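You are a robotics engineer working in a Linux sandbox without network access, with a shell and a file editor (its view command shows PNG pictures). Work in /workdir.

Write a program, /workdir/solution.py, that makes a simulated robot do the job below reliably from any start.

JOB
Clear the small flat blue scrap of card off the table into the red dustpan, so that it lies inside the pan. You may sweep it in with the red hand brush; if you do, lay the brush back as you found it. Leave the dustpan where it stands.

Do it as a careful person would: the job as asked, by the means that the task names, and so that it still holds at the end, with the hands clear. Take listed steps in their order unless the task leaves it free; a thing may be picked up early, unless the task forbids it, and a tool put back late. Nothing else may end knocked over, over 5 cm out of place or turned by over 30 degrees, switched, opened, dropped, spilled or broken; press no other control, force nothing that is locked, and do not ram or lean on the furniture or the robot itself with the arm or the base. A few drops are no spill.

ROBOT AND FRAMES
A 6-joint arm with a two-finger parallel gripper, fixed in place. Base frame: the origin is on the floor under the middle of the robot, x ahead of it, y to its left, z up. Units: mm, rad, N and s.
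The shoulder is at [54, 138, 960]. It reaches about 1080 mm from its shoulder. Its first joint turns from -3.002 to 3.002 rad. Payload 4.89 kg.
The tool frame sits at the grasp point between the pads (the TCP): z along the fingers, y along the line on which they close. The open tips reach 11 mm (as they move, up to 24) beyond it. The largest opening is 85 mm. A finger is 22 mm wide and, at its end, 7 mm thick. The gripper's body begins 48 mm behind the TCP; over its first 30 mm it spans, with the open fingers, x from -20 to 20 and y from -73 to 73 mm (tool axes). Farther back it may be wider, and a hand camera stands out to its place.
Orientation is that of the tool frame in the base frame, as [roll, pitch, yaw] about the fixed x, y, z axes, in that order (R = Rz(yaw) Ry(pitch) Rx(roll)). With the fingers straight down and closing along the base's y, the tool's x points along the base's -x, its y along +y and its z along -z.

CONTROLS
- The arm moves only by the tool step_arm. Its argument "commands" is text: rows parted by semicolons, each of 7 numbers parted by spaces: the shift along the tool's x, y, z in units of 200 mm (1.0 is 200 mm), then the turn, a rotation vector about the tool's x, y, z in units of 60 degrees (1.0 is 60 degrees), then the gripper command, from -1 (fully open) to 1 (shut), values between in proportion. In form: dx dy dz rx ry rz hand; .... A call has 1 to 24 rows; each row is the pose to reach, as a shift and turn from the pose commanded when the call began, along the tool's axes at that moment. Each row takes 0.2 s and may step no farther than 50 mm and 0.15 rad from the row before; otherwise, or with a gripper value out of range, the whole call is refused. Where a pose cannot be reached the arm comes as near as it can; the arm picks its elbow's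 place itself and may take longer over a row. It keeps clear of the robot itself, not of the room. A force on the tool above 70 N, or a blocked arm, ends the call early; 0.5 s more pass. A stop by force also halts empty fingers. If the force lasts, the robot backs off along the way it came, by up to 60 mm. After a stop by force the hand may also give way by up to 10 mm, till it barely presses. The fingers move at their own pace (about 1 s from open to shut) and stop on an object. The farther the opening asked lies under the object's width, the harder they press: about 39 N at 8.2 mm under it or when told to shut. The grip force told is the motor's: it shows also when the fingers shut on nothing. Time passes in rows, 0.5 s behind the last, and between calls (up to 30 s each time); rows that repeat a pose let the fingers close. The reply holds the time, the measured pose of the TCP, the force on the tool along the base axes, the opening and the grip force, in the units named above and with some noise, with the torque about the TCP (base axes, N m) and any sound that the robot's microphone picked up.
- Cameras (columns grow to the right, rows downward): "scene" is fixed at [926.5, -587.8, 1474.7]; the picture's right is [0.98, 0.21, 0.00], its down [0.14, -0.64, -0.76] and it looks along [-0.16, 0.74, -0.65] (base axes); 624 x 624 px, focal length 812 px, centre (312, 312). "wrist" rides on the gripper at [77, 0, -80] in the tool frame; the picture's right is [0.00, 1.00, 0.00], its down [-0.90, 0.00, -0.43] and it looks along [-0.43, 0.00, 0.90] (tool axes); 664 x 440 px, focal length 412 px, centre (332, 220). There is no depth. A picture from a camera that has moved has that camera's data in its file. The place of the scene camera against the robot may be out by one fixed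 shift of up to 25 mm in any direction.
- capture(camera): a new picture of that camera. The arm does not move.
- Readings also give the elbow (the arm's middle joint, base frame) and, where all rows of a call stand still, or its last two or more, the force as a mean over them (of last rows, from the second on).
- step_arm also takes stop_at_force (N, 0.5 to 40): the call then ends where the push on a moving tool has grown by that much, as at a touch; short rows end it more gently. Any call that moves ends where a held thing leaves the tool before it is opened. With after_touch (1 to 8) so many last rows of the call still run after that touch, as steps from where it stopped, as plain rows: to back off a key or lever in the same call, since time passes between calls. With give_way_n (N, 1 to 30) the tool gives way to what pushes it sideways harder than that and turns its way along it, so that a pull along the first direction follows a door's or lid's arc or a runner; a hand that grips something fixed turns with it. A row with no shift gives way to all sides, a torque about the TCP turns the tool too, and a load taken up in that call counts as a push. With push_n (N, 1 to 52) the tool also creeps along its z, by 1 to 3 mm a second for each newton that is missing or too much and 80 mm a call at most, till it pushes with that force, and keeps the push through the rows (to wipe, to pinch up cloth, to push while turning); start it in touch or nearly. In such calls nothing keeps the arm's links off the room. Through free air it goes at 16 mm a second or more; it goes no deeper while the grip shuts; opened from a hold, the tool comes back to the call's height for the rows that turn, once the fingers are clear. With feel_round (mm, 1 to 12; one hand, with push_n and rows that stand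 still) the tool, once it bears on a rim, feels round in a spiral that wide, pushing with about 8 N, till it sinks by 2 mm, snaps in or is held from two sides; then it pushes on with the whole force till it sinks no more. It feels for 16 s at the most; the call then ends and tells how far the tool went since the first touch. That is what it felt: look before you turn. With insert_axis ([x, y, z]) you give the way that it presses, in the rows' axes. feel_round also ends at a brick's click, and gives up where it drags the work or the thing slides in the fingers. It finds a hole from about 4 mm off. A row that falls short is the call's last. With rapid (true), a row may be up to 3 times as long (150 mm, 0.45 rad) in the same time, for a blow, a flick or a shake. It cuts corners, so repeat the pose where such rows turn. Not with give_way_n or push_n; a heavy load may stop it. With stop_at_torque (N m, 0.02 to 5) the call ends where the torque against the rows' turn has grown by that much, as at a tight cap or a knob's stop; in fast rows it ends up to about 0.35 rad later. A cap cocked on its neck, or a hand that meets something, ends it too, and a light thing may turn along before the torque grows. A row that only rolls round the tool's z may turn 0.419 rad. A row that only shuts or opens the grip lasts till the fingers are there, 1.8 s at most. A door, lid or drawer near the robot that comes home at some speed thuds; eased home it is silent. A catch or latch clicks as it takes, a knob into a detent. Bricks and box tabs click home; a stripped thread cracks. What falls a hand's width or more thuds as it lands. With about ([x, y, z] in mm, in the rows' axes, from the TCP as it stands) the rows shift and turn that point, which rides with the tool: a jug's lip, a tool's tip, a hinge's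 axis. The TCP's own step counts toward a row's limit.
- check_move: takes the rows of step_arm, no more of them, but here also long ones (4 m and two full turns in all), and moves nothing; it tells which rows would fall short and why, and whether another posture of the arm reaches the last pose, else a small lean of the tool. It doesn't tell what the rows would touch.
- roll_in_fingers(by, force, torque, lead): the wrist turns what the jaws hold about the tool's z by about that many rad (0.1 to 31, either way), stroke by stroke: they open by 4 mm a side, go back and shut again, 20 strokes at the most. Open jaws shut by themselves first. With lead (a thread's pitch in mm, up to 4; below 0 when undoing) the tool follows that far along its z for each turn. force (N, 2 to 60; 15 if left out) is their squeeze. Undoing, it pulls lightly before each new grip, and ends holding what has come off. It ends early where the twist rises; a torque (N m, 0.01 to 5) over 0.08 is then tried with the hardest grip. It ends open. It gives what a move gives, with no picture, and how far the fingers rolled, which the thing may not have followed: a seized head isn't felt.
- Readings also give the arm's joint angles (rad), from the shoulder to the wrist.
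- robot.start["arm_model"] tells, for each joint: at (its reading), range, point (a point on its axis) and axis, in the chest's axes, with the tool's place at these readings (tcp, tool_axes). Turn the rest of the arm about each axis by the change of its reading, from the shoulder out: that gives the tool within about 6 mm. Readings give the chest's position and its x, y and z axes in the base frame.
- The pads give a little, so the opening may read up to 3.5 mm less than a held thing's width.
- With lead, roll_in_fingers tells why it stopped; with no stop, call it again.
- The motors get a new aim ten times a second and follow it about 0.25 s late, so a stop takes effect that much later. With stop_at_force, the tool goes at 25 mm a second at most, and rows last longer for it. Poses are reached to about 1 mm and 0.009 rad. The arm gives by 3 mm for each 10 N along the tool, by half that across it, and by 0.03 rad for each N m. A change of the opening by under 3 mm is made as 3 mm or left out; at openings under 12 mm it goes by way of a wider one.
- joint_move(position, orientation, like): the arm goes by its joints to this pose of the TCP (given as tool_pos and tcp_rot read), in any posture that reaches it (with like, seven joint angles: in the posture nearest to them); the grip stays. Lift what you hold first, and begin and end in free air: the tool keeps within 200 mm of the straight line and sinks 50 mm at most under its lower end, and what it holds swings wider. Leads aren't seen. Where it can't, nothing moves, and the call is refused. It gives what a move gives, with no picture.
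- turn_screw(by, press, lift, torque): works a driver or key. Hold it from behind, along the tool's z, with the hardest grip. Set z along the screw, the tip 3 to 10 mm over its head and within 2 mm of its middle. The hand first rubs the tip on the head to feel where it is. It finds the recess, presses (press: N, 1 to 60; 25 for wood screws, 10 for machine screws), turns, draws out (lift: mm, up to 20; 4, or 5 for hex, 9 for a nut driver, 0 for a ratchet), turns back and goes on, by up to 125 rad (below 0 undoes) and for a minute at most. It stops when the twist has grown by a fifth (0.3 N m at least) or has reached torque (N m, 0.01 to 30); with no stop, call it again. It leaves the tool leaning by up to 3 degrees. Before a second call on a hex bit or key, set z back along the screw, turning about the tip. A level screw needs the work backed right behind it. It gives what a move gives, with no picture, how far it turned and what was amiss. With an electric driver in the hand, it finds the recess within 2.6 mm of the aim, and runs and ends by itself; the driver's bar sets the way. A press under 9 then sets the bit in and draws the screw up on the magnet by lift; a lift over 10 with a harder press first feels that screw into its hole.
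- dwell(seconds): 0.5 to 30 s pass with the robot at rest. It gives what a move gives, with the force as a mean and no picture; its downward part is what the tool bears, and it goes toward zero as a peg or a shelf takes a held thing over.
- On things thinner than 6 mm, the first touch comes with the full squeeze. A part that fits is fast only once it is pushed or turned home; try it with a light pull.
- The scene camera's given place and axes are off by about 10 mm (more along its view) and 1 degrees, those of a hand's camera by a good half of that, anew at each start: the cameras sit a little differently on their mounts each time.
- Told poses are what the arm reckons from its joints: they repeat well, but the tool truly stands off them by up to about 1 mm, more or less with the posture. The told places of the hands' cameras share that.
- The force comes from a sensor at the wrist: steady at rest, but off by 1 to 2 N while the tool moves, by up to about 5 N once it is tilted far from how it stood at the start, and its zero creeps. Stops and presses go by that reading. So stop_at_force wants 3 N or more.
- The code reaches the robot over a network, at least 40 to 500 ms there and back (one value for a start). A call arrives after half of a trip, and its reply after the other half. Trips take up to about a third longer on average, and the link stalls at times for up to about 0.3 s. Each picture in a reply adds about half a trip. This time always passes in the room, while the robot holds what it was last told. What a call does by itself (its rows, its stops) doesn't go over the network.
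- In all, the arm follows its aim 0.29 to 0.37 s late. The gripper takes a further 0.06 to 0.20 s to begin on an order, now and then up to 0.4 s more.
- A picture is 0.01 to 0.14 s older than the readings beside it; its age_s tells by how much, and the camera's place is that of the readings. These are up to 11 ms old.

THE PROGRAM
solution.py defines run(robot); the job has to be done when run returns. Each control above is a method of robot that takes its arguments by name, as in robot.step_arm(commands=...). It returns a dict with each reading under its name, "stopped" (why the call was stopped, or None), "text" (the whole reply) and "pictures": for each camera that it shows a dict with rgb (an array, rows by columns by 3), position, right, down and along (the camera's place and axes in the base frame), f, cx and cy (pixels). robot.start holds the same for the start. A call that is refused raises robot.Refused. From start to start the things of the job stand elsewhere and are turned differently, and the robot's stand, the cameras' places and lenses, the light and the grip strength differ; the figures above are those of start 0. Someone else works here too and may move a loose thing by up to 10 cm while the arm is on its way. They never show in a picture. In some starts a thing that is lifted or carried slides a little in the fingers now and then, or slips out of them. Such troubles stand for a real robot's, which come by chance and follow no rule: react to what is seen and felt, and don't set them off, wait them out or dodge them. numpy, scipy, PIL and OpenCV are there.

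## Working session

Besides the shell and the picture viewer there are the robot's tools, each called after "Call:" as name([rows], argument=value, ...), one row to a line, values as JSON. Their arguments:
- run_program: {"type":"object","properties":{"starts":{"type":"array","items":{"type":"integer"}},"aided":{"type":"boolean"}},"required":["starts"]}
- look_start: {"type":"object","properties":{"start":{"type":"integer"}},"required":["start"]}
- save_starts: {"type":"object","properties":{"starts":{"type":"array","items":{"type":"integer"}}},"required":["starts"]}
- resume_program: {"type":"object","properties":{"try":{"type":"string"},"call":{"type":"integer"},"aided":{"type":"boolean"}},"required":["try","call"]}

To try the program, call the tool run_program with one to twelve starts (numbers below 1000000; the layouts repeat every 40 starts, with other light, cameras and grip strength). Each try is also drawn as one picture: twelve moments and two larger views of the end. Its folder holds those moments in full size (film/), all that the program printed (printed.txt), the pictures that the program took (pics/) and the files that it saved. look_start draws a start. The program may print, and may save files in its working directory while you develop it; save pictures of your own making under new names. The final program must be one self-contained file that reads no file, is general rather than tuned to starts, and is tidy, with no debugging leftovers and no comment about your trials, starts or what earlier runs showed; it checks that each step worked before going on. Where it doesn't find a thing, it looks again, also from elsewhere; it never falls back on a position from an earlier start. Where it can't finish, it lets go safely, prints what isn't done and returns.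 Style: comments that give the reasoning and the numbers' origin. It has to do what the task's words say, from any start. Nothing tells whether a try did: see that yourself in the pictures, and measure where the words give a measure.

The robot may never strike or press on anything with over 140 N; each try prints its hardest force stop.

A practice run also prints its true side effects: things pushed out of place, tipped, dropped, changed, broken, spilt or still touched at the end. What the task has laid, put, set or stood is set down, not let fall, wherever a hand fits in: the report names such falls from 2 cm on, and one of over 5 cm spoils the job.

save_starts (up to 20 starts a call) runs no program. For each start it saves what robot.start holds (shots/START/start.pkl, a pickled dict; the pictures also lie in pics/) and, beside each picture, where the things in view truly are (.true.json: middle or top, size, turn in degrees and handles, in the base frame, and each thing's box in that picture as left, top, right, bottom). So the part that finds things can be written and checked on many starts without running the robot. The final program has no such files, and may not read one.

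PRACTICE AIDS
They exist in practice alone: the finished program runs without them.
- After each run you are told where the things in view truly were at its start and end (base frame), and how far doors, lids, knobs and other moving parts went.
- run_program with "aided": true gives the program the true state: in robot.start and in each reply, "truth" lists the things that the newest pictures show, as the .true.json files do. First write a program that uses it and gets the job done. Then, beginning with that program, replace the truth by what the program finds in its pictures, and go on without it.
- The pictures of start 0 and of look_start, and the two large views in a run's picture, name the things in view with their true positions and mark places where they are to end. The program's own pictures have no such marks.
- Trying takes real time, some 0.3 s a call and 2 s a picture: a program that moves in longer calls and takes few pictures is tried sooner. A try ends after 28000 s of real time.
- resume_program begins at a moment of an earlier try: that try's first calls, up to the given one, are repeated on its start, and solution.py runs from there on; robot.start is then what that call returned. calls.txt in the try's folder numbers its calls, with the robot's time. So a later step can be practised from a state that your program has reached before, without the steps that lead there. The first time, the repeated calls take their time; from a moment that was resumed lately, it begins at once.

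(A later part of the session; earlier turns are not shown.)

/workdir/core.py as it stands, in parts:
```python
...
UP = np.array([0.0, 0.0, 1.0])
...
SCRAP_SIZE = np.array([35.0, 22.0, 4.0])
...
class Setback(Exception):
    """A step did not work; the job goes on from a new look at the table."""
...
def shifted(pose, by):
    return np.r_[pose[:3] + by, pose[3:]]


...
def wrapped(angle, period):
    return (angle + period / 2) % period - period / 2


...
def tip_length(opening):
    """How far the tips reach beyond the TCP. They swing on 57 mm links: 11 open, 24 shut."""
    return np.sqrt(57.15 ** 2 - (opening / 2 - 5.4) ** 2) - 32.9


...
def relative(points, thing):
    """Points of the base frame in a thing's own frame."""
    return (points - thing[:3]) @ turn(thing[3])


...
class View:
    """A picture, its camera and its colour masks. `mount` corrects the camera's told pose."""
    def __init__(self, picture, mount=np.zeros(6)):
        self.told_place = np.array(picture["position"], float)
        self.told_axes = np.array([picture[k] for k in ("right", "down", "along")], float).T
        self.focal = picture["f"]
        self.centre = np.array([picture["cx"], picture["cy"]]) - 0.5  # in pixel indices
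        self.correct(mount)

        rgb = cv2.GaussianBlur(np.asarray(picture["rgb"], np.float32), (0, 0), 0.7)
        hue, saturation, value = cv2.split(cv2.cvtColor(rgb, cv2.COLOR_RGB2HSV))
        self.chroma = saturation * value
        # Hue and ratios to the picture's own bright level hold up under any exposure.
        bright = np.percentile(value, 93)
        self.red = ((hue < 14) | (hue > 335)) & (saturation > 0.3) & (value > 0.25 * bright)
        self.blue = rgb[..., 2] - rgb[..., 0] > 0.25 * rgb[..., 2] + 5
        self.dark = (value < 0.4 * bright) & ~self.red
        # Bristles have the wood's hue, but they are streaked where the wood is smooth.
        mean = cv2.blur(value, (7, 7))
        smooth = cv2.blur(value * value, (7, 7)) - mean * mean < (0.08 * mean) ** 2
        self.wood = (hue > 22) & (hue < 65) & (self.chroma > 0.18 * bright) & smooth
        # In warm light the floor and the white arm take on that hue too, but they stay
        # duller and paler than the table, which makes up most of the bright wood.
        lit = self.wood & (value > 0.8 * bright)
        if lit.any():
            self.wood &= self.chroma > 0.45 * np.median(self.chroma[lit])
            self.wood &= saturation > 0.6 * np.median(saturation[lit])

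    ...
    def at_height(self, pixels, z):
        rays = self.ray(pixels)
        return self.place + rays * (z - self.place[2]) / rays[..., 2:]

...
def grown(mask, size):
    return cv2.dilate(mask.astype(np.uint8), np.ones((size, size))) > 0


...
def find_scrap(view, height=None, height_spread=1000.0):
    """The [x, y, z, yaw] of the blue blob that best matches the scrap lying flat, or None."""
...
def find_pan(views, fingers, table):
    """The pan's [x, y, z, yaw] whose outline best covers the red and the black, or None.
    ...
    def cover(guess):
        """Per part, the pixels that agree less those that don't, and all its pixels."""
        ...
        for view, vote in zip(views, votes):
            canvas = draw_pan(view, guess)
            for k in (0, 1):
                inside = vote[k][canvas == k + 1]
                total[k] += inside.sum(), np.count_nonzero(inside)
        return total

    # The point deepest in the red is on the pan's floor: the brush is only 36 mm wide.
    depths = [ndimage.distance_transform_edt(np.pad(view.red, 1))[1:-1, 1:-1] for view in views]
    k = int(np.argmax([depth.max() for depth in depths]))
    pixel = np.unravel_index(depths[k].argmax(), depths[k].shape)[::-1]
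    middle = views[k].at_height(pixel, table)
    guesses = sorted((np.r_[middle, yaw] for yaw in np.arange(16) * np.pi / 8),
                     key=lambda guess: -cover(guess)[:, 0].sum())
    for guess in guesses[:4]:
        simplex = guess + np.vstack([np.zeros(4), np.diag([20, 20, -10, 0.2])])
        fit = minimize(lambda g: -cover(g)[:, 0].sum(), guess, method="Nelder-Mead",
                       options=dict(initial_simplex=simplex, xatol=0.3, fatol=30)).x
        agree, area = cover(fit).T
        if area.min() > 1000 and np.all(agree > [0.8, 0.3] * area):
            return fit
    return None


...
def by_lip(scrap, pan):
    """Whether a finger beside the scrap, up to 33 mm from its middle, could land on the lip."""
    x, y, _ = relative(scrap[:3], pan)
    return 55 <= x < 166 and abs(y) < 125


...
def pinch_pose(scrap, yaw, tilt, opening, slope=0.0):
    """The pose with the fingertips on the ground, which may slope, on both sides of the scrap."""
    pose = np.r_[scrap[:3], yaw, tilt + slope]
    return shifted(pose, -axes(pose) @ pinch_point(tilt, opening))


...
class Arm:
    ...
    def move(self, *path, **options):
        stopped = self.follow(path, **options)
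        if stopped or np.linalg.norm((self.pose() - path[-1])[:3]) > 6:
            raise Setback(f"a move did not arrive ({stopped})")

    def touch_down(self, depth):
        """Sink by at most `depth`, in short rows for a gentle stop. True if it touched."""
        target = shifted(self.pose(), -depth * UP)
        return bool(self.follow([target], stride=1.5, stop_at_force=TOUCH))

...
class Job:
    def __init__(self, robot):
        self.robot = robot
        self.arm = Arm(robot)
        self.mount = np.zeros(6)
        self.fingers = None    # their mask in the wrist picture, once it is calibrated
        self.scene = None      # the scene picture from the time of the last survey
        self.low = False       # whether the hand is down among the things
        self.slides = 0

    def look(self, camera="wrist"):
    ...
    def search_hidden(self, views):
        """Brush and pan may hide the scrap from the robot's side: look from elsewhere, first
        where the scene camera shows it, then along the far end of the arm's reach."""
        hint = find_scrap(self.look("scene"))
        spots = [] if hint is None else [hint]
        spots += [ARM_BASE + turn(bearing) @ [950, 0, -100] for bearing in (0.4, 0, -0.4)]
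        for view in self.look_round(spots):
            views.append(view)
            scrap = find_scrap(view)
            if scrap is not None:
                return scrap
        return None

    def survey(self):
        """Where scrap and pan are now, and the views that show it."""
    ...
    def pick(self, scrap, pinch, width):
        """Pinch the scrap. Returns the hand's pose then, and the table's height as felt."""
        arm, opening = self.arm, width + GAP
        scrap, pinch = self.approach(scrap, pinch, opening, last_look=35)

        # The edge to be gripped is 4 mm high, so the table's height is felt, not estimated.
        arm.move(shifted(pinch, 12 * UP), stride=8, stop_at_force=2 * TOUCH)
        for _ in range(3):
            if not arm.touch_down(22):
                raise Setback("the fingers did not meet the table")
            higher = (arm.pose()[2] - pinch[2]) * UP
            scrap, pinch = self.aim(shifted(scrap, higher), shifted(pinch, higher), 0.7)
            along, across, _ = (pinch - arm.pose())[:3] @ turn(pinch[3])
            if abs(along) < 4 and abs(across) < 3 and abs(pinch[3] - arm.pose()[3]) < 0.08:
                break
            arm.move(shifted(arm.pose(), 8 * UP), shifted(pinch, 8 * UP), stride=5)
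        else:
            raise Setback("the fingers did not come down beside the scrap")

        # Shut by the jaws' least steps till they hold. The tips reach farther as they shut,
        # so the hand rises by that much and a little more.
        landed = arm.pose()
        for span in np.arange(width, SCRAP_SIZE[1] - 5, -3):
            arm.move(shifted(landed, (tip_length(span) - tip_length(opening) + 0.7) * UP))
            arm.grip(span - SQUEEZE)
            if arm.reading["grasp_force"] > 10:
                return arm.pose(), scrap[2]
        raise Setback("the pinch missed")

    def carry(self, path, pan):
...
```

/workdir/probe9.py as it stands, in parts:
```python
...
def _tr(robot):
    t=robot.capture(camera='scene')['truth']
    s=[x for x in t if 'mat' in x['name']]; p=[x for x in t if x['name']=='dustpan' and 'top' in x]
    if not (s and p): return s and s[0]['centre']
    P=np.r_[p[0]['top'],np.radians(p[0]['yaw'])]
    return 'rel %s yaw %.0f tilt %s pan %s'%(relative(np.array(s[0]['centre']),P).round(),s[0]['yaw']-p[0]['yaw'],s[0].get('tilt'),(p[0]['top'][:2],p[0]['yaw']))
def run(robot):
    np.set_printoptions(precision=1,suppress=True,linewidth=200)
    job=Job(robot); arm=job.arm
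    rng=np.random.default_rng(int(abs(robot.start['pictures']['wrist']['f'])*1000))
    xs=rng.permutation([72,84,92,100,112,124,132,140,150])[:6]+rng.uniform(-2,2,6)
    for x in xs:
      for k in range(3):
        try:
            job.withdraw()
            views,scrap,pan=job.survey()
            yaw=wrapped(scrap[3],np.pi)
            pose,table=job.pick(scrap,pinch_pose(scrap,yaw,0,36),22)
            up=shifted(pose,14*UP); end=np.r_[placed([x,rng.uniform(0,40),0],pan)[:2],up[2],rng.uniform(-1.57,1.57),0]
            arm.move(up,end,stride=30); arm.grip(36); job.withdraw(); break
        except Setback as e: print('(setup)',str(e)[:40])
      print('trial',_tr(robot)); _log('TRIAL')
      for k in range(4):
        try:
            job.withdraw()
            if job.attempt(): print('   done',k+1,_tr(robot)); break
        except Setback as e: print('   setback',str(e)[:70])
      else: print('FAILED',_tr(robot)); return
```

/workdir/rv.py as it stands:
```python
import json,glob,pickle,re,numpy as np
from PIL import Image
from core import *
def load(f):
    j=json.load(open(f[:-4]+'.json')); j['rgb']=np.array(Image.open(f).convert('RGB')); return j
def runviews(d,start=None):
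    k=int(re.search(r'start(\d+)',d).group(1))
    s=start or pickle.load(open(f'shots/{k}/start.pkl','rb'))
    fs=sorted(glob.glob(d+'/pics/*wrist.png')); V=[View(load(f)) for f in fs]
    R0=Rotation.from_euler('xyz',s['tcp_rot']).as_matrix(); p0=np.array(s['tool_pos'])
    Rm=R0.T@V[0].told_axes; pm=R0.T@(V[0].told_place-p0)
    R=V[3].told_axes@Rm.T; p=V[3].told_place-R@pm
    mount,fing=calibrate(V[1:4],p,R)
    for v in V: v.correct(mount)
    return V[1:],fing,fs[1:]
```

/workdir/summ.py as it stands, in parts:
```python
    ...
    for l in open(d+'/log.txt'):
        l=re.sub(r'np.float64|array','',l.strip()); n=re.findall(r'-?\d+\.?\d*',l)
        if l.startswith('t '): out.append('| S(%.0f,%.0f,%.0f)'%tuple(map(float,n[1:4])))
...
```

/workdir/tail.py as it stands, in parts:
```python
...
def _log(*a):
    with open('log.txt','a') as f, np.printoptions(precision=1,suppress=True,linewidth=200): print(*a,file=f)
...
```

```bash
cd /workdir && grep -n "^t \|TRIAL" runs/022_start11/log.txt | cut -c1-110; python - <<'EOF'
import re
L=open('/workdir/runs/022_start11/calls.txt').read().split('\n')
print(';'.join(l for l in L if l and 195<float(l.split()[1])<262))
EOF
cat runs/022_start11/pics/003_wrist.json | head -30
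```

```text
1:t 9.8 scrap [791.3  97.9 856.8  81. ] pan [ 889.1 -143.5  856.8   86.9] mount [ -3.   -2.4 -12.3]
5:t 33.7 scrap [838.3  62.7 858.   80.7] pan [ 888.6 -143.1  860.    86.8] mount [ -3.   -2.4 -12.3]
15:TRIAL
16:t 70.3 scrap [871.1 -28.9 873.3 147.7] pan [ 888.3 -143.   859.2   86.8] mount [ -3.   -2.4 -12.3]
28:t 121.3 scrap [ 885.  -132.   858.4  147.6] pan [ 887.7 -132.2  856.8   88.3] mount [ -3.   -2.4 -12.3]
38:TRIAL
39:t 154.7 scrap [ 892.8  -60.6  865.1 -153. ] pan [ 888.3 -143.5  860.6   86.8] mount [ -3.   -2.4 -12.3]
51:TRIAL
52:t 266.0 scrap [ 889.6 -129.   859.7   49.1] pan [ 888.8 -143.1  859.8   86.9] mount [ -3.   -2.4 -12.3]
53:t 282.3 scrap [ 884.4 -124.2  861.8   48.7] pan [ 888.2 -143.4  862.9   86.8] mount [ -3.   -2.4 -12.3]
63:TRIAL
64:t 317.4 scrap [856.9 -40.6 870.9 173.2] pan [ 888.8 -143.2  858.8   86.9] mount [ -3.   -2.4 -12.3]
82:t 375.5 scrap [ 885.3 -133.6  859.3  177.4] pan [ 889.3 -142.8  859.4   87.3] mount [ -3.   -2.4 -12.3]
92:TRIAL
93:t 408.5 scrap [ 885.9   -1.6  861.7 -158.4] pan [ 889.4 -143.   856.3   87. ] mount [ -3.   -2.4 -12.3]
114:t 456.6 scrap [ 878.3    1.8  862.9 -156.6] pan [ 891.5 -143.9  860.4   86.7] mount [ -3.   -2.4 -12.3]
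124:t 490.8 scrap [ 878.     2.   861.  -157.5] pan [ 891.5 -144.2  859.5   86.6] mount [ -3.   -2.4 -12.3]
148:t 542.8 scrap [ 878.4    4.4  862.1 -156.8] pan [ 895.  -145.6  860.1   86.3] mount [ -3.   -2.4 -12.3]
160:t 615.7 scrap [ 899.1 -136.9  862.  -157.6] pan [ 895.3 -145.6  861.5   86.5] mount [ -3.   -2.4 -12.3]
170:TRIAL
171:t 648.7 scrap [887.6 -54.1 867.5 174.3] pan [ 895.2 -145.4  858.5   86.4] mount [ -3.   -2.4 -12.3]
184:t 693.3 scrap [ 889.1 -102.5  860.7  178.8] pan [ 894.7 -145.5  860.4   86.4] mount [ -3.   -2.4 -12.3]
148 197.2 s joint_move;149 197.3 s capture;150 198.9 s joint_move;151 199.1 s capture;152 201.3 s joint_move;153 201.5 s capture;154 204.8 s joint_move;155 205.1 s capture;156 207.4 s joint_move;157 207.6 s capture;158 210.9 s joint_move;159 211.1 s capture;160 212.4 s capture;161 214.3 s joint_move;162 214.4 s capture;163 215.8 s joint_move;164 216.0 s capture;165 217.4 s joint_move;166 217.6 s capture;167 219.6 s joint_move;168 219.8 s capture;169 222.2 s joint_move;170 222.4 s capture;171 224.7 s joint_move;172 224.9 s capture;173 228.2 s joint_move;174 228.3 s capture;175 229.6 s capture;176 232.4 s joint_move;177 232.6 s capture;178 233.9 s joint_move;179 234.2 s capture;180 235.5 s joint_move;181 235.7 s capture;182 238.7 s joint_move;183 238.9 s capture;184 241.5 s joint_move;185 241.7 s capture;186 244.0 s joint_move;187 244.2 s capture;188 247.5 s joint_move;189 247.7 s capture;190 248.9 s capture;191 249.2 s capture;192 251.1 s joint_move;193 251.3 s capture;194 253.5 s joint_move;195 253.7 s capture;196 255.9 s joint_move;197 256.2 s capture;198 258.3 s joint_move;199 258.5 s capture;200 261.1 s joint_move;201 261.3 s capture
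{"position": [698.9, -170.1, 1259.2], "right": [0.2548, 0.967, -0.0005], "down": [0.8722, -0.2296, 0.4321], "along": [0.4178, -0.1106, -0.9018], "f": 412.3, "cx": 332.0, "cy": 220.0, "age_s": 0.042}
```

```bash
cd /workdir && cat > /tmp/d.py <<'EOF'
import sys,time; sys.path.insert(0,'/workdir')
from rv import *
np.set_printoptions(precision=1,suppress=True,linewidth=200)
d='runs/022_start11'
fs=sorted(glob.glob(d+'/pics/*wrist.png'))
P=np.array([json.load(open(f[:-4]+'.json'))['position'] for f in fs])
fan=[i for i in range(len(fs)-2) if abs(P[i,2]-1259)<3 and abs(P[i+1,2]-1259)<3 and abs(P[i+2,2]-1259)<3 and abs(P[i+1,1]-P[i+2,1]+P[i+1,1]-P[i,1])<30 and abs(P[i+1,1])<20 and abs(P[i,1])<200]
vs,fing,_,_=pickle.load(open(d+'/obst1.pkl','rb'))
V0=View(load(fs[1])); mount=np.r_[(vs[0][1]-V0.told_place)@V0.told_axes,Rotation.from_matrix(V0.told_axes.T@vs[0][2]).as_rotvec()]
for i in fan:
    V=[View(load(f),mount) for f in fs[i:i+3]]
    s=next((x for x in map(find_scrap,V) if x is not None),None); t=time.time()
    p=find_pan(V,fing,s[2]); print(fs[i][-13:],s,p,'%.1fs'%(time.time()-t))
EOF
python /tmp/d.py
```

```text
003_wrist.png [789.8  99.9 847.6   1.4] [ 889.2 -145.2  855.6    1.5] 0.3s
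024_wrist.png [844.5  49.1 841.5   1.5] [ 886.6 -144.6  860.9    1.5] 0.3s
055_wrist.png [854.  -42.4 893.4   2.6] [ 886.3 -144.5  860.8    1.5] 0.3s
096_wrist.png [ 891.4 -139.   847.5    2.6] None 0.9s
130_wrist.png [888.6 -63.7 864.5  -2.8] [ 886.3 -144.8  862.3    1.5] 0.3s
169_wrist.png [ 892.2 -130.4  843.4    0.8] None 1.1s
185_wrist.png [ 888.1 -138.9  847.5    0.8] None 0.9s
201_wrist.png [ 890.1 -131.4  848.3    0.8] None 0.9s
218_wrist.png [ 886.2 -137.9  850.2    0.8] None 0.9s
233_wrist.png [ 888.5 -131.8  851.4    0.8] None 1.0s
265_wrist.png [842.7 -50.5 890.1   3. ] [ 887.1 -144.9  859.1    1.5] 0.3s
303_wrist.png [ 890.2 -140.5  850.1    3. ] None 1.0s
334_wrist.png [885.9  -2.1 850.   -2.8] [ 887.  -144.4  857.8    1.5] 0.3s
372_wrist.png [873.2  -5.3 868.6  -2.7] [ 889.7 -145.5  859.8    1.5] 0.3s
396_wrist.png [870.3  -2.6 874.2  -2.8] [ 890.1 -145.7  860.6    1.5] 0.3s
437_wrist.png [872.9  -2.5 868.6  -2.7] [ 893.5 -147.5  861.     1.5] 0.3s
470_wrist.png [ 900.8 -140.1  845.7   -2.8] None 1.0s
485_wrist.png [ 895.9 -147.3  850.9   -2.8] None 1.1s
515_wrist.png [876.6 -60.8 879.1   3.1] [ 893.5 -147.   859.1    1.5] 0.4s
543_wrist.png [ 896.6 -108.5  847.     3.1] None 1.0s
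```

```bash
cd /workdir && cp core.py /tmp/core_old.py && python - <<'EOF'
s=open('core.py').read()
def rep(a,b,n=1):
    global s
    assert s.count(a)==n,(a,s.count(a))
    s=s.replace(a,b)
rep('''    depths = [ndimage.distance_transform_edt(np.pad(view.red, 1))[1:-1, 1:-1] for view in views]
    k = int(np.argmax([depth.max() for depth in depths]))
    pixel = np.unravel_index(depths[k].argmax(), depths[k].shape)[::-1]
    middle = views[k].at_height(pixel, table)
    guesses = sorted((np.r_[middle, yaw] for yaw in np.arange(16) * np.pi / 8),
                     key=lambda guess: -cover(guess)[:, 0].sum())
    for guess in guesses[:4]:
        simplex = guess + np.vstack([np.zeros(4), np.diag([20, 20, -10, 0.2])])
        fit = minimize(lambda g: -cover(g)[:, 0].sum(), guess, method="Nelder-Mead",
                       options=dict(initial_simplex=simplex, xatol=0.3, fatol=30)).x
        agree, area = cover(fit).T
''','''    # Holes are filled, as the scrap may be lying there.
    depths = [ndimage.distance_transform_edt(np.pad(ndimage.binary_fill_holes(view.red), 1))
              for view in views]
    k = int(np.argmax([depth.max() for depth in depths]))
    pixel = np.argwhere(depths[k] >= 0.9 * depths[k].max()).mean(axis=0)[::-1] - 1
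    middle = views[k].at_height(pixel, table)
    guesses = sorted((np.r_[middle, yaw] for yaw in np.arange(16) * np.pi / 8),
                     key=lambda guess: -cover(guess)[:, 0].sum())
    for fit in guesses[:4]:
        for sign in (1, -1):  # a simplex may shrink too early, so it is started twice
            simplex = fit + sign * np.vstack([np.zeros(4), np.diag([20, 20, -10, 0.2])])
            fit = minimize(lambda guess: -cover(guess)[:, 0].sum(), fit, method="Nelder-Mead",
                           options=dict(initial_simplex=simplex, xatol=0.3, fatol=30)).x
        agree, area = cover(fit).T
''')
rep('''        self.blue = rgb[..., 2] - rgb[..., 0] > 0.25 * rgb[..., 2] + 5
        self.dark = (value < 0.4 * bright) & ~self.red
''','''        self.dark = (value < 0.4 * bright) & ~self.red
        # Against black, a blurred blue edge passes this test 2 px farther out than on wood.
        self.blue = rgb[..., 2] - rgb[..., 0] > 0.25 * rgb[..., 2] + 5
        self.blue &= ~grown(self.dark & ~self.blue, 5)
''')
open('core.py','w').write(s)
EOF
python /tmp/d.py
cat > /tmp/e.py <<'EOF'
# old against new blue mask on every wrist picture of the lip probes
import sys; sys.path.insert(0,'/workdir'); sys.path.insert(0,'/tmp')
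from rv import *
import core, core_old
np.set_printoptions(precision=1,suppress=True,linewidth=200)
for d in sys.argv[1:]:
    fs=sorted(glob.glob(d+'/pics/*wrist.png'))
    vs,fing,_,_=pickle.load(open(d+'/obst1.pkl','rb'))
    V0=View(load(fs[1])); mount=np.r_[(vs[0][1]-V0.told_place)@V0.told_axes,Rotation.from_matrix(V0.told_axes.T@vs[0][2]).as_rotvec()]
    out=[];lost=0;won=0
    for f in fs:
        p=load(f); a=core_old.find_scrap(core_old.View(p,mount),862,3); b=core.find_scrap(core.View(p,mount),862,3)
        lost+=a is not None and b is None; won+=a is None and b is not None
        if a is not None and b is not None: out.append((a[2],b[2],p['position'][2]))
    o=np.array(out); m=np.abs(o[:,0]-o[:,1])>1.5
    print(d,len(o),'lost',lost,'won',won,'changed',m.sum(),'old',o[m,0].mean().round(1) if m.any() else '','new',o[m,1].mean().round(1) if m.any() else '',o[m,1].std().round(1) if m.any() else '','unchanged',o[~m,1].mean().round(1))
EOF
python /tmp/e.py runs/022_start2 runs/022_start11 runs/022_start42 runs/019_start143 runs/019_start133 runs/019_start121 runs/019_start125 runs/017_start128
```

```text
003_wrist.png [789.8  99.9 847.6   1.4] [ 886.9 -144.7  858.7    1.5] 0.3s
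024_wrist.png [844.5  49.1 841.5   1.5] [ 886.5 -144.8  861.3    1.5] 0.3s
055_wrist.png [881.6 -20.1 829.2   2.6] [ 886.6 -144.5  859.9    1.5] 0.3s
096_wrist.png [ 891.4 -139.   847.5    2.6] [ 887.3 -144.5  859.6    1.5] 0.3s
130_wrist.png [898.  -59.5 843.4  -2.8] [ 886.  -144.7  861.9    1.5] 0.3s
169_wrist.png [ 892.2 -130.4  843.4    0.8] [ 886.8 -144.4  860.3    1.5] 0.3s
185_wrist.png [ 888.1 -138.9  847.5    0.8] [ 886.8 -144.8  861.9    1.5] 0.3s
201_wrist.png [ 890.1 -131.4  848.3    0.8] [ 886.6 -144.6  860.     1.5] 0.3s
218_wrist.png [ 886.2 -137.9  850.2    0.8] [ 887.1 -144.7  859.9    1.5] 0.3s
233_wrist.png [ 888.5 -131.8  851.4    0.8] [ 887.3 -144.5  858.2    1.5] 0.3s
265_wrist.png [862.3 -35.4 840.8   3. ] [ 887.4 -144.7  858.5    1.5] 0.3s
303_wrist.png [ 890.2 -140.5  850.1    3. ] [ 886.7 -144.4  860.3    1.5] 0.3s
334_wrist.png [896.2   7.9 829.2  -2.8] [ 886.6 -144.4  860.7    1.5] 0.3s
372_wrist.png [882.2 -12.3 849.3  -2.8] [ 889.5 -145.6  860.8    1.5] 0.3s
396_wrist.png [879.4  -9.8 854.5  -2.8] [ 890.3 -145.6  860.     1.5] 0.2s
437_wrist.png [881.9  -9.3 849.5  -2.8] [ 893.6 -147.1  860.2    1.5] 0.2s
470_wrist.png [ 900.8 -140.1  845.7   -2.8] [ 893.2 -146.5  860.1    1.5] 0.3s
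485_wrist.png [ 895.9 -147.3  850.9   -2.8] [ 893.1 -146.9  861.2    1.5] 0.3s
515_wrist.png [891.2 -53.5 847.7   3.1] [ 893.5 -146.9  859.3    1.5] 0.2s
543_wrist.png [ 896.6 -108.5  847.     3.1] [ 893.3 -147.   860.1    1.5] 0.3s
runs/022_start2 77 lost 0 won 4 changed 50 old 870.2 new 862.7 1.7 unchanged 863.8
runs/022_start11 112 lost 0 won 1 changed 61 old 864.5 new 858.7 2.8 unchanged 860.3
runs/022_start42 76 lost 0 won 6 changed 44 old 870.3 new 862.5 6.6 unchanged 865.2
runs/019_start143 82 lost 0 won 0 changed 54 old 864.4 new 859.0 1.2 unchanged 858.5
runs/019_start133 25 lost 0 won 0 changed 2 old 860.0 new 857.6 1.1 unchanged 860.7
runs/019_start121 15 lost 0 won 0 changed 1 old 861.5 new 859.6 0.0 unchanged 861.0
runs/019_start125 15 lost 0 won 0 changed 0 old  new   unchanged 859.4
runs/017_start128 12 lost 0 won 0 changed 0 old  new   unchanged 860.5
```

```bash
cd /workdir && python - <<'EOF'
s=open('core.py').read()
def rep(a,b,n=1):
    global s
    assert s.count(a)==n,(a,s.count(a))
    s=s.replace(a,b)
rep("passes this test 2 px farther out than on wood.","passes this test a pixel farther out than on wood.")
rep("grown(self.dark & ~self.blue, 5)","grown(self.dark & ~self.blue, 3)")
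rep("if not arm.touch_down(22):","if not arm.touch_down(30):")
open('core.py','w').write(s)
EOF
cat > /tmp/f.py <<'EOF'
import sys; sys.path.insert(0,'/workdir')
from rv import *
np.set_printoptions(precision=1,suppress=True,linewidth=200)
for d in sys.argv[1:]:
    print(d,[l.split('[')[1].split('.')[0] for l in open(d+'/printed.txt') if l.startswith('trial')])
    fs=sorted(glob.glob(d+'/pics/*wrist.png'))
    P=np.array([json.load(open(f[:-4]+'.json'))['position'] for f in fs])
    fan=[i for i in range(len(fs)-3) if np.abs(P[i:i+3,2]-P[1,2]).max()<3 and abs(P[i+1,1])<20 and 150<abs(P[i,1])<200 and P[i+3,2]<1230]
    vs,fing,_,_=pickle.load(open(d+'/obst1.pkl','rb'))
    V0=View(load(fs[1])); mount=np.r_[(vs[0][1]-V0.told_place)@V0.told_axes,Rotation.from_matrix(V0.told_axes.T@vs[0][2]).as_rotvec()]
    for i in fan:
        V=[View(load(f),mount) for f in fs[i:i+4]]
        p=find_pan(V[:3],fing,860); s=find_scrap(V[3],p[2],3)
        if s is None or not by_lip(s,p): continue
        q=find_pan(V[3:],fing,p[2]); r=find_pan(V,fing,p[2])
        print('  ',fs[i][-13:-10],relative(s[:3],p),None if q is None else relative(s[:3],q),relative(s[:3],r))
EOF
python /tmp/f.py runs/022_start2 runs/022_start11 runs/022_start42
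```

```text
runs/022_start2 ['113', '72', '133']
   055 [112.1  24.7   9. ] [113.7  28.5  11.9] [112.7  25.8  12.3]
   076 [117.2  26.3   8.6] [115.   28.5   9.2] [115.6  27.4  10.8]
   144 [70.7 -3.1  3.1] [72.2  1.4  6.8] [71.6 -0.6  6.8]
   173 [70.  -3.8  3.2] [71.7  0.5  6.2] [71.  -1.6  6.5]
   237 [136.2  38.3   6.3] [134.1  40.7   5.9] [134.8  39.8   7.6]
   260 [136.3  38.8   6.4] [134.5  40.8   6.6] [134.8  39.4   8.1]
   282 [135.9  38.6   4.9] [133.9  40.5   4.4] [134.7  39.2   7.1]
   305 [136.3  38.    5.9] [134.4  40.4   5.8] [135.1  39.1   8.7]
runs/022_start11 ['111', '78', '11', '98', '137', '86']
   055 [114.8  19.9   4.7] [111.1  29.1   4.8] [113.8  23.2   8. ]
   130 [84.1 -2.4  2.3] [79.3  6.8  3.3] [82.5  0.8  5.6]
   265 [101.7  34.5   5.7] [98.9 42.3  5. ] [100.7  36.4   7.4]
   334 [143.5   7.9   1.4] [138.3  16.3   1.5] [142.7  10.8   6.1]
   372 [147.4  22.   -0.3] [139.6  19.7   1.8] [146.8  19.9  -0.5]
   396 [147.5  22.8  -1.5] [139.9  20.2   1. ] [146.8  20.9  -0. ]
   437 [151.1  26.9  -0.7] [142.9  23.8   1.6] [149.8  25.    0.5]
   515 [91.7 10.3  4.5] [87.2 18.3  3.2] [90.3 13.1  6.3]
runs/022_start42 ['114', '70', '134', '102', '141', '92']
```

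```bash
cd /workdir && python - <<'EOF'
s=open('core.py').read()
def rep(a,b,n=1):
    global s
    assert s.count(a)==n,(a,s.count(a))
    s=s.replace(a,b)
rep('''            if scrap is not None:
                return views, scrap, pan
        raise Setback("the scrap is no longer''','''            if scrap is not None:
                # On the lip, millimetres count: in one picture, the camera's errors cancel.
                close = find_pan([view], self.fingers, pan[2]) if by_lip(scrap, pan) else None
                return views, scrap, pan if close is None else close
        raise Setback("the scrap is no longer''')
open('core.py','w').write(s)
EOF
awk 'length>100' core.py; cat core.py tail.py probe9.py > solution.py
```

```text
(no output)
```

Call:
run_program(starts=[2,42,51,82,91], aided=true)

```text
start 2: the program ran to its end; ended at 504 s after 390 calls; force stops 0; side effects: none; picture: runs/023_start2/film.png
truly, at the start (base frame, mm): mosquito mat middle [750.0, 155.0, 862.0], turned -158.0 degrees; dustpan top [850.0, -120.0, 865.0], turned 90.0 degrees
truly, at the end (base frame, mm): mosquito mat middle [851.0, -126.0, 866.0], turned -176.0 degrees; dustpan top [850.0, -120.0, 865.0], turned 90.0 degrees; dustpan middle [850.0, -158.0, 892.0], turned 90.0 degrees; bread basket middle [1085.0, -170.0, 897.0], turned -90.0 degrees; slice of bread middle [1083.0, -114.0, 873.0]; slice of bread middle [1082.0, -227.0, 873.0]; egg tray middle [1070.0, 90.0, 871.0], turned -90.0 degrees; egg middle [1070.0, 136.0, 885.0], turned -1.0 degrees
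truly, parts that move: nutcracker lever turns from -100 (shut) to 6 (open) degrees: -100 at the start, -100 to -100 on the way, -100 at the end; toaster cancel button slides from 0 (shut) to 2 (open) mm: -0 at the start, -0 to -0 on the way, -0 at the end
(setup) the scrap is not in front of the fingers
trial rel [114.  28.   1.] yaw 58 tilt 10 pan ([850.0, -120.0], 90.0)
   done 1 rel [-9.  3.  1.] yaw 67 tilt 0 pan ([850.0, -120.0], 90.0)
trial rel [71.  1.  1.] yaw -255 tilt 0 pan ([850.0, -120.0], 90.0)
   done 1 rel [ 4. -9.  1.] yaw -262 tilt 0 pan ([850.0, -120.0], 90.0)
trial rel [135.  40.  -2.] yaw 82 tilt 6 pan ([850.0, -120.0], 90.0)
   done 1 rel [-1. -2.  1.] yaw -267 tilt 0 pan ([850.0, -120.0], 90.0)
trial rel [103.  14.   3.] yaw -249 tilt 10 pan ([850.0, -120.0], 90.0)
   done 1 rel [-6. -1.  1.] yaw -252 tilt 0 pan ([850.0, -120.0], 90.0)
trial rel [143.  19.  -3.] yaw 84 tilt 1 pan ([850.0, -120.0], 90.0)
   done 1 rel [ 9. -1.  1.] yaw 87 tilt 0 pan ([850.0, -120.0], 90.0)
trial rel [94.  3.  4.] yaw -262 tilt 10 pan ([850.0, -120.0], 90.0)
   done 1 rel [-6. -1.  1.] yaw -266 tilt 0 pan ([850.0, -120.0], 90.0)

start 42: the program ran to its end; ended at 411 s after 392 calls; force stops 1, the hardest at 70 N; side effects: none; picture: runs/023_start42/film.png
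truly, at the start (base frame, mm): mosquito mat middle [750.0, 155.0, 862.0], turned -158.0 degrees; dustpan top [850.0, -120.0, 865.0], turned 90.0 degrees
truly, at the end (base frame, mm): mosquito mat middle [777.0, -189.0, 865.0], turned 154.0 degrees; dustpan top [851.0, -133.0, 865.0], turned 93.0 degrees; dustpan middle [853.0, -171.0, 892.0], turned 93.0 degrees; bread basket middle [1085.0, -170.0, 897.0], turned -90.0 degrees; slice of bread middle [1083.0, -114.0, 873.0]; slice of bread middle [1082.0, -227.0, 873.0]; egg middle [1070.0, 44.0, 885.0], turned 1.0 degrees; egg middle [1070.0, 90.0, 885.0], turned 1.0 degrees; egg tray middle [1070.0, 90.0, 871.0], turned -90.0 degrees
truly, parts that move: nutcracker lever turns from -100 (shut) to 6 (open) degrees: -100 at the start, -100 to -100 on the way, -100 at the end
trial rel [113.  21.   1.] yaw 59 tilt 10 pan ([850.0, -120.0], 90.0)
   done 1 rel [8. 0. 1.] yaw 60 tilt 0 pan ([850.0, -120.0], 90.0)
(setup) the scrap has been moved
(setup) a move did not arrive (stopped in row 2:
(setup) a move did not arrive (None)
trial rel [-53.  77.   0.] yaw 61 tilt 0 pan ([850.0, -123.0], 91.0)
   done 1 rel [-53.  77.   0.] yaw 61 tilt 0 pan ([850.0, -123.0], 91.0)
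(setup) a move did not arrive (stopped in row 2:
(setup) a move did not arrive (stopped in row 2:
(setup) a move did not arrive (stopped in row 2:
trial rel [-54.  77.   0.] yaw 62 tilt 0 pan ([851.0, -127.0], 91.0)
   done 1 rel [-54.  77.   0.] yaw 62 tilt 0 pan ([851.0, -127.0], 91.0)
(setup) a move did not arrive (None)
(setup) a move did not arrive (stopped in row 4:
(setup) a move did not arrive (None)
trial rel [-52.  77.   0.] yaw 61 tilt 0 pan ([851.0, -129.0], 92.0)
   done 1 rel [-52.  77.   0.] yaw 61 tilt 0 pan ([851.0, -129.0], 92.0)
(setup) a move did not arrive (stopped in row 2:
(setup) a move did not arrive (stopped in row 2:
(setup) a move did not arrive (stopped in row 2:
trial rel [-52.  77.   0.] yaw 61 tilt 0 pan ([851.0, -131.0], 92.0)
   done 1 rel [-52.  77.   0.] yaw 61 tilt 0 pan ([851.0, -131.0], 92.0)
(setup) a move did not arrive (stopped in row 2:
(setup) a move did not arrive (stopped in row 2:
(setup) a move did not arrive (stopped in row 2:
trial rel [-52.  77.   0.] yaw 61 tilt 0 pan ([851.0, -133.0], 93.0)
   done 1 rel [-52.  77.   0.] yaw 61 tilt 0 pan ([851.0, -133.0], 93.0)

start 51: the program ran to its end; ended at 527 s after 386 calls; force stops 0; side effects: none; picture: runs/023_start51/film.png
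truly, at the start (base frame, mm): mosquito mat middle [790.0, 100.0, 862.0], turned 82.0 degrees; dustpan top [893.0, -139.0, 865.0], turned 87.0 degrees; dustpan middle [891.0, -177.0, 892.0], turned 87.0 degrees
truly, at the end (base frame, mm): mosquito mat middle [894.0, -134.0, 866.0], turned 7.0 degrees; dustpan top [893.0, -139.0, 865.0], turned 87.0 degrees; dustpan middle [891.0, -177.0, 892.0], turned 87.0 degrees; bread basket middle [1135.0, -120.0, 897.0], turned -90.0 degrees; slice of bread middle [1133.0, -64.0, 873.0]; slice of bread middle [1132.0, -177.0, 873.0]; egg middle [1120.0, 94.0, 885.0], turned 1.0 degrees; egg tray middle [1120.0, 140.0, 871.0], turned -90.0 degrees
truly, parts that move: nutcracker lever turns from -100 (shut) to 6 (open) degrees: -100 at the start, -100 to -100 on the way, -100 at the end
(setup) the scrap has been moved
trial rel [114.  30.   1.] yaw -118 tilt 10 pan ([893.0, -139.0], 87.0)
   done 1 rel [4. 0. 1.] yaw -119 tilt 0 pan ([893.0, -139.0], 87.0)
trial rel [71.  5.  1.] yaw -70 tilt 0 pan ([893.0, -139.0], 87.0)
   done 1 rel [ 8. -1.  1.] yaw -70 tilt 0 pan ([893.0, -139.0], 87.0)
trial rel [133.  41.  -2.] yaw -97 tilt 7 pan ([893.0, -139.0], 87.0)
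   done 1 rel [8. 0. 1.] yaw -89 tilt 0 pan ([893.0, -139.0], 87.0)
trial rel [101.  16.   3.] yaw -68 tilt 10 pan ([893.0, -139.0], 87.0)
   done 1 rel [4. 1. 1.] yaw -70 tilt 0 pan ([893.0, -139.0], 87.0)
trial rel [142.  19.  -2.] yaw -94 tilt 3 pan ([893.0, -139.0], 87.0)
   done 1 rel [16.  1.  1.] yaw -89 tilt 0 pan ([893.0, -139.0], 87.0)
trial rel [92.  6.  4.] yaw -78 tilt 10 pan ([893.0, -139.0], 87.0)
   done 1 rel [ 5. -1.  1.] yaw -80 tilt 0 pan ([893.0, -139.0], 87.0)

start 82: the program ran to its end; ended at 487 s after 355 calls; force stops 0; side effects: mosquito mat is still touched; picture: runs/023_start82/film.png
truly, at the start (base frame, mm): mosquito mat middle [750.0, 155.0, 862.0], turned -158.0 degrees; dustpan top [850.0, -120.0, 865.0], turned 90.0 degrees
truly, at the end (base frame, mm): mosquito mat middle [807.0, 8.0, 863.0], turned 180.0 degrees; dustpan top [851.0, -122.0, 865.0], turned 90.0 degrees; dustpan middle [851.0, -160.0, 892.0], turned 90.0 degrees; egg middle [1070.0, 44.0, 885.0], turned 1.0 degrees; egg middle [1070.0, 90.0, 885.0], turned 1.0 degrees; egg tray middle [1070.0, 90.0, 871.0], turned -90.0 degrees; slice of bread middle [1083.0, -114.0, 873.0]; bread basket middle [1085.0, -170.0, 897.0], turned -90.0 degrees
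truly, parts that move: nutcracker lever turns from -100 (shut) to 6 (open) degrees: -100 at the start, -100 to -100 on the way, -100 at the end; toaster cancel button slides from 0 (shut) to 2 (open) mm: -0 at the start, -0 to -0 on the way, -0 at the end
(setup) a move did not arrive (stopped in row 9:
(setup) the pinch missed
(setup) the pinch missed
trial rel [132.  35.  -1.] yaw 67 tilt 5 pan ([850.0, -120.0], 90.0)
   done 1 rel [2. 2. 1.] yaw 68 tilt 0 pan ([850.0, -120.0], 90.0)
trial rel [70.  0.  1.] yaw -247 tilt 0 pan ([850.0, -120.0], 90.0)
   setback a move did not arrive (stopped in row 7: the held thing left the tool;
   done 2 rel [29.  0.  1.] yaw -251 tilt 0 pan ([850.0, -120.0], 90.0)
trial rel [132.  39.  -2.] yaw 82 tilt 7 pan ([850.0, -120.0], 90.0)
   setback the pinch missed
   setback the pinch missed
   setback the pinch missed
   setback the pinch missed
FAILED rel [130.  44.  -2.] yaw 90 tilt 8 pan ([851.0, -122.0], 90.0)

start 91: the program ran to its end; ended at 900 s after 628 calls; force stops 0; side effects: none; picture: runs/023_start91/film.png
truly, at the start (base frame, mm): mosquito mat middle [790.0, 100.0, 862.0], turned 82.0 degrees; dustpan top [893.0, -139.0, 865.0], turned 87.0 degrees
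truly, at the end (base frame, mm): mosquito mat middle [893.0, -139.0, 866.0], turned 87.0 degrees; dustpan top [896.0, -141.0, 865.0], turned 87.0 degrees; dustpan middle [894.0, -179.0, 892.0], turned 87.0 degrees; bread basket middle [1135.0, -120.0, 897.0], turned -90.0 degrees; slice of bread middle [1133.0, -64.0, 873.0]; slice of bread middle [1132.0, -177.0, 873.0]; egg middle [1120.0, 94.0, 885.0], turned 1.0 degrees; egg tray middle [1120.0, 140.0, 871.0], turned -90.0 degrees
truly, parts that move: nutcracker lever turns from -100 (shut) to 6 (open) degrees: -100 at the start, -100 to -100 on the way, -100 at the end; toaster browning dial turns from 0 (shut) to 250 (open) degrees: 100 at the start, 100 to 100 on the way, 100 at the end; toaster cancel button slides from 0 (shut) to 2 (open) mm: -0 at the start, -0 to -0 on the way, -0 at the end
(setup) a move did not arrive (stopped in row 16
(setup) the pinch missed
(setup) the pinch missed
trial rel [149.  51.  -3.] yaw -89 tilt 0 pan ([893.0, -139.0], 87.0)
   setback a move did not arrive (stopped in row 9: the held thing left the tool;
   done 2 rel [10.  3.  1.] yaw -89 tilt 0 pan ([893.0, -139.0], 87.0)
trial rel [69.  2.  1.] yaw -69 tilt 0 pan ([893.0, -139.0], 87.0)
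   done 1 rel [9. 3. 1.] yaw -70 tilt 0 pan ([893.0, -139.0], 87.0)
(setup) a move did not arrive (stopped in row 6:
trial rel [136.  14.  -2.] yaw -66 tilt 4 pan ([893.0, -140.0], 87.0)
   setback a move did not arrive (stopped in row 1: the held thing left the tool;
   setback the pinch missed
   done 3 rel [6. 1. 1.] yaw -88 tilt 0 pan ([893.0, -140.0], 87.0)
(setup) a move did not arrive (stopped in row 5:
trial rel [102.   2.   3.] yaw -77 tilt 10 pan ([893.0, -140.0], 87.0)
   done 1 rel [9. 2. 1.] yaw -90 tilt 0 pan ([893.0, -140.0], 87.0)
trial rel [141.  15.  -3.] yaw -89 tilt 2 pan ([893.0, -140.0], 87.0)
   setback the pinch missed
   done 2 rel [7. 1. 1.] yaw -89 tilt 0 pan ([895.0, -141.0], 87.0)
trial rel [94. 30.  4.] yaw -27 tilt 10 pan ([895.0, -141.0], 87.0)
   setback the pinch missed
   done 2 rel [2. 3. 1.] yaw 0 tilt 0 pan ([896.0, -141.0], 87.0)
```

```bash
cd /workdir && awk '/TRIAL/{n++} n==3' runs/023_start82/log.txt | grep -v held | sed 's/np.float64//' | cut -c1-110 | head -48; echo; awk '/TRIAL/{n++} n==5' runs/023_start91/log.txt | grep -v held | sed 's/np.float64//'| cut -c1-110 | head -28; ls runs/023_start82/pics | tail -12
```

```text
TRIAL
t 277.5 scrap [808.   12.9 865.2 169.4] pan [ 848.3 -119.9  863.    90.2] mount [ 1.6  4.3 -5.1]
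 pinch (array([-89.8,   6.9]), 38, 'room 38')
  grip ((52.48305780896953),) 52.4 0.1
  aim [808.8  15.9 866.8 172.4] off [  0.3  -7.  -87.2   3.    0.2]
  aim [808.4  16.1 866.1 172.5] off [ -0.4  -4.7 -36.   -0.1  -0.2]
  aim [808.5  14.7 863.9 172.6] off [ 0.7 -1.9  2.  -0.   0. ]
  grip ((36.48305780896953),) 36.5 0.3
  grip ((33.48305780896953),) 25.7 0.1
  grip ((30.483057808969527),) 31.3 0.7
  grip ((27.483057808969527),) 28.1 0.1
  grip ((24.483057808969527),) 25.1 0.2
  grip ((21.483057808969527),) 20.8 0.0
  grip ((18.483057808969527),) 13.5 4.7
  grip ((15.483057808969527),) 15.1 0.3
  grip (85.0,) 85.3 0.0
t 334.1 scrap [ 805.    11.2  865.5 -175.7] pan [ 849.3 -121.1  861.2   90. ] mount [ 1.6  4.3 -5.1]
 pinch (array([-90. ,   7.3]), 36, 'room 37')
  grip ((50.54447760866115),) 50.5 0.1
  aim [ 805.4   15.2  867.8 -175.2] off [ -0.   -6.9 -87.3   0.2  -0.4]
  aim [ 805.7   15.   866.5 -176.6] off [  0.3  -4.9 -36.   -1.2   0.3]
  aim [ 805.6   13.5  863.6 -175.3] off [-0.  -1.7  1.8  1.  -0.3]
  grip ((34.54447760866115),) 34.8 1.7
  grip ((31.544477608661147),) 26.5 0.1
  grip ((28.544477608661147),) 25.1 0.5
  grip ((25.544477608661147),) 25.1 1.7
  grip ((22.544477608661147),) 19.2 6.6
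  grip ((19.544477608661147),) 19.2 2.7
  grip ((16.544477608661147),) 21.6 6.8
  grip ((30.544477608661147),) 30.5 0.0
 set t 375.7 [806.8  17.8 888.6 -90.6   7.5]
  grip (85.0,) 85.3 0.1
t 392.0 scrap [ 800.1   10.9  865.  -177.5] pan [ 849.6 -121.2  862.3   90. ] mount [ 1.6  4.3 -5.1]
 pinch (array([-90. ,   7.4]), 35, 'room 33')
  grip ((49.917127484133374),) 50.5 0.1
  aim [ 800.4   13.9  866.9 -178.9] off [  0.7  -8.3 -87.   -1.1  -0.1]
  aim [ 800.8   14.4  866.2 -178.8] off [ -0.4  -4.8 -35.7  -0.2   0. ]
  aim [ 800.5   12.9  863.7 -178.6] off [-0.6 -1.6  1.8  0.6 -0.2]
  grip ((33.917127484133374),) 34.3 0.9
  grip ((30.917127484133374),) 30.8 0.1
  grip ((27.917127484133374),) 28.1 0.1
  grip ((24.917127484133374),) 24.8 0.1
  grip ((21.917127484133374),) 22.4 0.0
  grip ((18.917127484133374),) 16.5 3.8
  grip ((15.917127484133374),) 16.5 4.1
  grip ((29.917127484133374),) 30.0 0.1
 set t 433.5 [799.7  17.3 889.  -91.7   7.5]
  grip (85.0,) 84.8 0.0

TRIAL
t 665.8 scrap [883.7   1.3 861.5 176.5] pan [ 891.4 -142.7  859.9   87.3] mount [ -1.2  -2.9 -13. ]
 pinch (array([87.3, -0.3]), 35, 'room 56')
  grip ((49.306744432662406),) 49.1 0.1
  aim [883.1   2.6 861.6 177.9] off [ -0.3   1.  -90.2   1.3   0.1]
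  aim [883.3   2.7 861.  177.4] off [ -0.4  -0.3 -35.2  -0.1   0.1]
  aim [883.1   2.6 861.  177.5] off [-0.2 -0.7 -0.   0.  -0.3]
  grip ((33.306744432662406),) 33.2 0.1
  grip ((30.306744432662406),) 30.8 0.8
  grip ((27.306744432662406),) 28.1 3.2
  grip ((24.306744432662406),) 23.6 2.1
  grip ((21.306744432662406),) 19.2 1.3
  grip ((18.306744432662406),) 18.4 0.1
  grip ((15.306744432662406),) 13.9 3.1
  grip ((29.306744432662406),) 29.2 0.0
 set t 707.2 [883.    3.8 888.4  88.6  -0. ]
  grip (85.0,) 85.2 0.1
t 722.4 scrap [888.   10.6 861.1 177.2] pan [ 893.5 -143.6  859.8   86.9] mount [ -1.2  -2.9 -13. ]
 pinch (array([86.9,  0. ]), 35, 'room 57')
  grip ((49.11141955135411),) 49.1 0.1
  aim [887.   12.2 860.5 178. ] off [ -0.9   1.2 -91.    0.8   0. ]
  aim [887.1  12.5 860.1 177.9] off [ -0.1   0.3 -35.4   0.2  -0. ]
  aim [887.4  13.  859.8 177.8] off [ 0.3  0.9 -0.5 -0.4  0.2]
  grip ((33.11141955135411),) 34.9 16.8
 picked t 742.0 [887.1  12.3 884.1  87.9  -0. ] 34.9 16.8 [1.2, -0.4, 0.5]
 carry to [ 894.1 -133.6  899.1   87.9   -0. ] lift max 15
  grip ((47.11141955135411),) 47.3 0.0
 set t 753.7 [ 894.  -133.2  887.8   87.9   -0. ]
359_wrist.json
359_wrist.png
363_wrist.json
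363_wrist.png
364_scene.json
364_scene.png
366_wrist.json
366_wrist.png
369_wrist.json
369_wrist.png
385_scene.json
385_scene.png
```

```bash
cd /workdir && awk '$2>262 && $2<296' runs/023_start82/calls.txt | tr '\n' ';'; python - <<'EOF'
s=open('/workdir/core.py').read()
s=s.replace("tip_length(opening) + 0.7) * UP","tip_length(opening) + MARGIN) * UP")
s+=open('/workdir/tail.py').read()+'''
MARGIN=0.0
ATTEMPTS=2
'''
open('/workdir/solution.py','w').write(s)
EOF
```

```text
196 263.0 s step_arm;197 264.5 s step_arm;198 267.2 s step_arm;199 269.0 s step_arm;200 269.3 s capture;201 269.6 s capture;202 271.0 s joint_move;203 271.2 s capture;204 272.9 s joint_move;205 273.1 s capture;206 274.6 s joint_move;207 274.8 s capture;208 277.5 s joint_move;209 277.7 s capture;210 280.6 s joint_move;211 280.9 s capture;212 284.2 s joint_move;213 285.9 s step_arm;214 287.8 s step_arm;215 288.0 s capture;216 288.4 s capture;217 290.1 s step_arm;218 290.3 s capture;219 292.3 s step_arm;220 295.9 s step_arm;
```

Call:
resume_program(try="023_start82", call=199, aided=true)

```text
start 82: the program ran to its end; ended at 318 s after 36 calls; force stops 0; side effects: none; picture: runs/024_start82/film.png
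truly, at the start (base frame, mm): mosquito mat middle [750.0, 155.0, 862.0], turned -158.0 degrees; dustpan top [850.0, -120.0, 865.0], turned 90.0 degrees
truly, at the end (base frame, mm): mosquito mat middle [847.0, -115.0, 866.0], turned 175.0 degrees; dustpan top [850.0, -120.0, 865.0], turned 90.0 degrees; dustpan middle [850.0, -158.0, 892.0], turned 90.0 degrees; bread basket middle [1085.0, -170.0, 897.0], turned -90.0 degrees; slice of bread middle [1083.0, -114.0, 873.0]; slice of bread middle [1082.0, -227.0, 873.0]; egg middle [1070.0, 44.0, 885.0], turned 1.0 degrees; egg middle [1070.0, 90.0, 885.0], turned 1.0 degrees; egg tray middle [1070.0, 90.0, 871.0], turned -90.0 degrees
truly, parts that move: nutcracker lever turns from -100 (shut) to 6 (open) degrees: -100 at the start, -100 to -100 on the way, -100 at the end
Done: the scrap lies inside the dustpan.
```

```bash
cd /workdir && python - <<'EOF'
s=open('core.py').read()
def rep(a,b,n=1):
    global s
    assert s.count(a)==n,(a,s.count(a))
    s=s.replace(a,b)
rep('''        # so the hand rises by that much and a little more.
        landed = arm.pose()
        for span in np.arange(width, SCRAP_SIZE[1] - 5, -3):
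            arm.move(shifted(landed, (tip_length(span) - tip_length(opening) + 0.7) * UP))
''','''        # so the hand rises by that much. After a miss they graze the ground, with up to 3 N.
        landed = shifted(arm.pose(), -min(0.5 * self.misses, 1) * UP)
        for span in np.arange(width, SCRAP_SIZE[1] - 5, -3):
            arm.move(shifted(landed, (tip_length(span) - tip_length(opening)) * UP))
''')
rep('''        raise Setback("the pinch missed")
''','''        self.misses += 1
        raise Setback("the pinch missed")
''')
rep('''        self.slides = 0
''','''        self.slides = self.misses = 0
''')
open('core.py','w').write(s)
p=open('probe9.py').read()
p=p.replace("[72,84,92,100,112,124,132,140,150])[:6]","[84,93,124,128,132,136,140,146])[:6]")
p=p.replace("int(abs(robot.start['pictures']['wrist']['f'])*1000)","int(robot.start['pictures']['wrist']['rgb'].sum())")
p=p.replace("            yaw=wrapped(scrap[3],np.pi)\n            pose,table=job.pick(scrap,pinch_pose(scrap,yaw,0,36),22)",
"""            r=relative(scrap[:3],pan)
            if r[0]<55 and (r[0]<-25 or abs(r[1])>45): print('cornered',r); return
            if by_lip(scrap,pan): break
            yaw=wrapped(scrap[3],np.pi)
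            pose,table=job.pick(scrap,pinch_pose(scrap,yaw,0,36),22)""")
p=p.replace("print('trial',_tr(robot)); _log('TRIAL')","print('trial',_tr(robot)); _log('TRIAL'); job.misses=0")
open('probe9.py','w').write(p)
EOF
awk 'length>100' core.py; cat core.py tail.py probe9.py > solution.py
```

```text
(no output)
```

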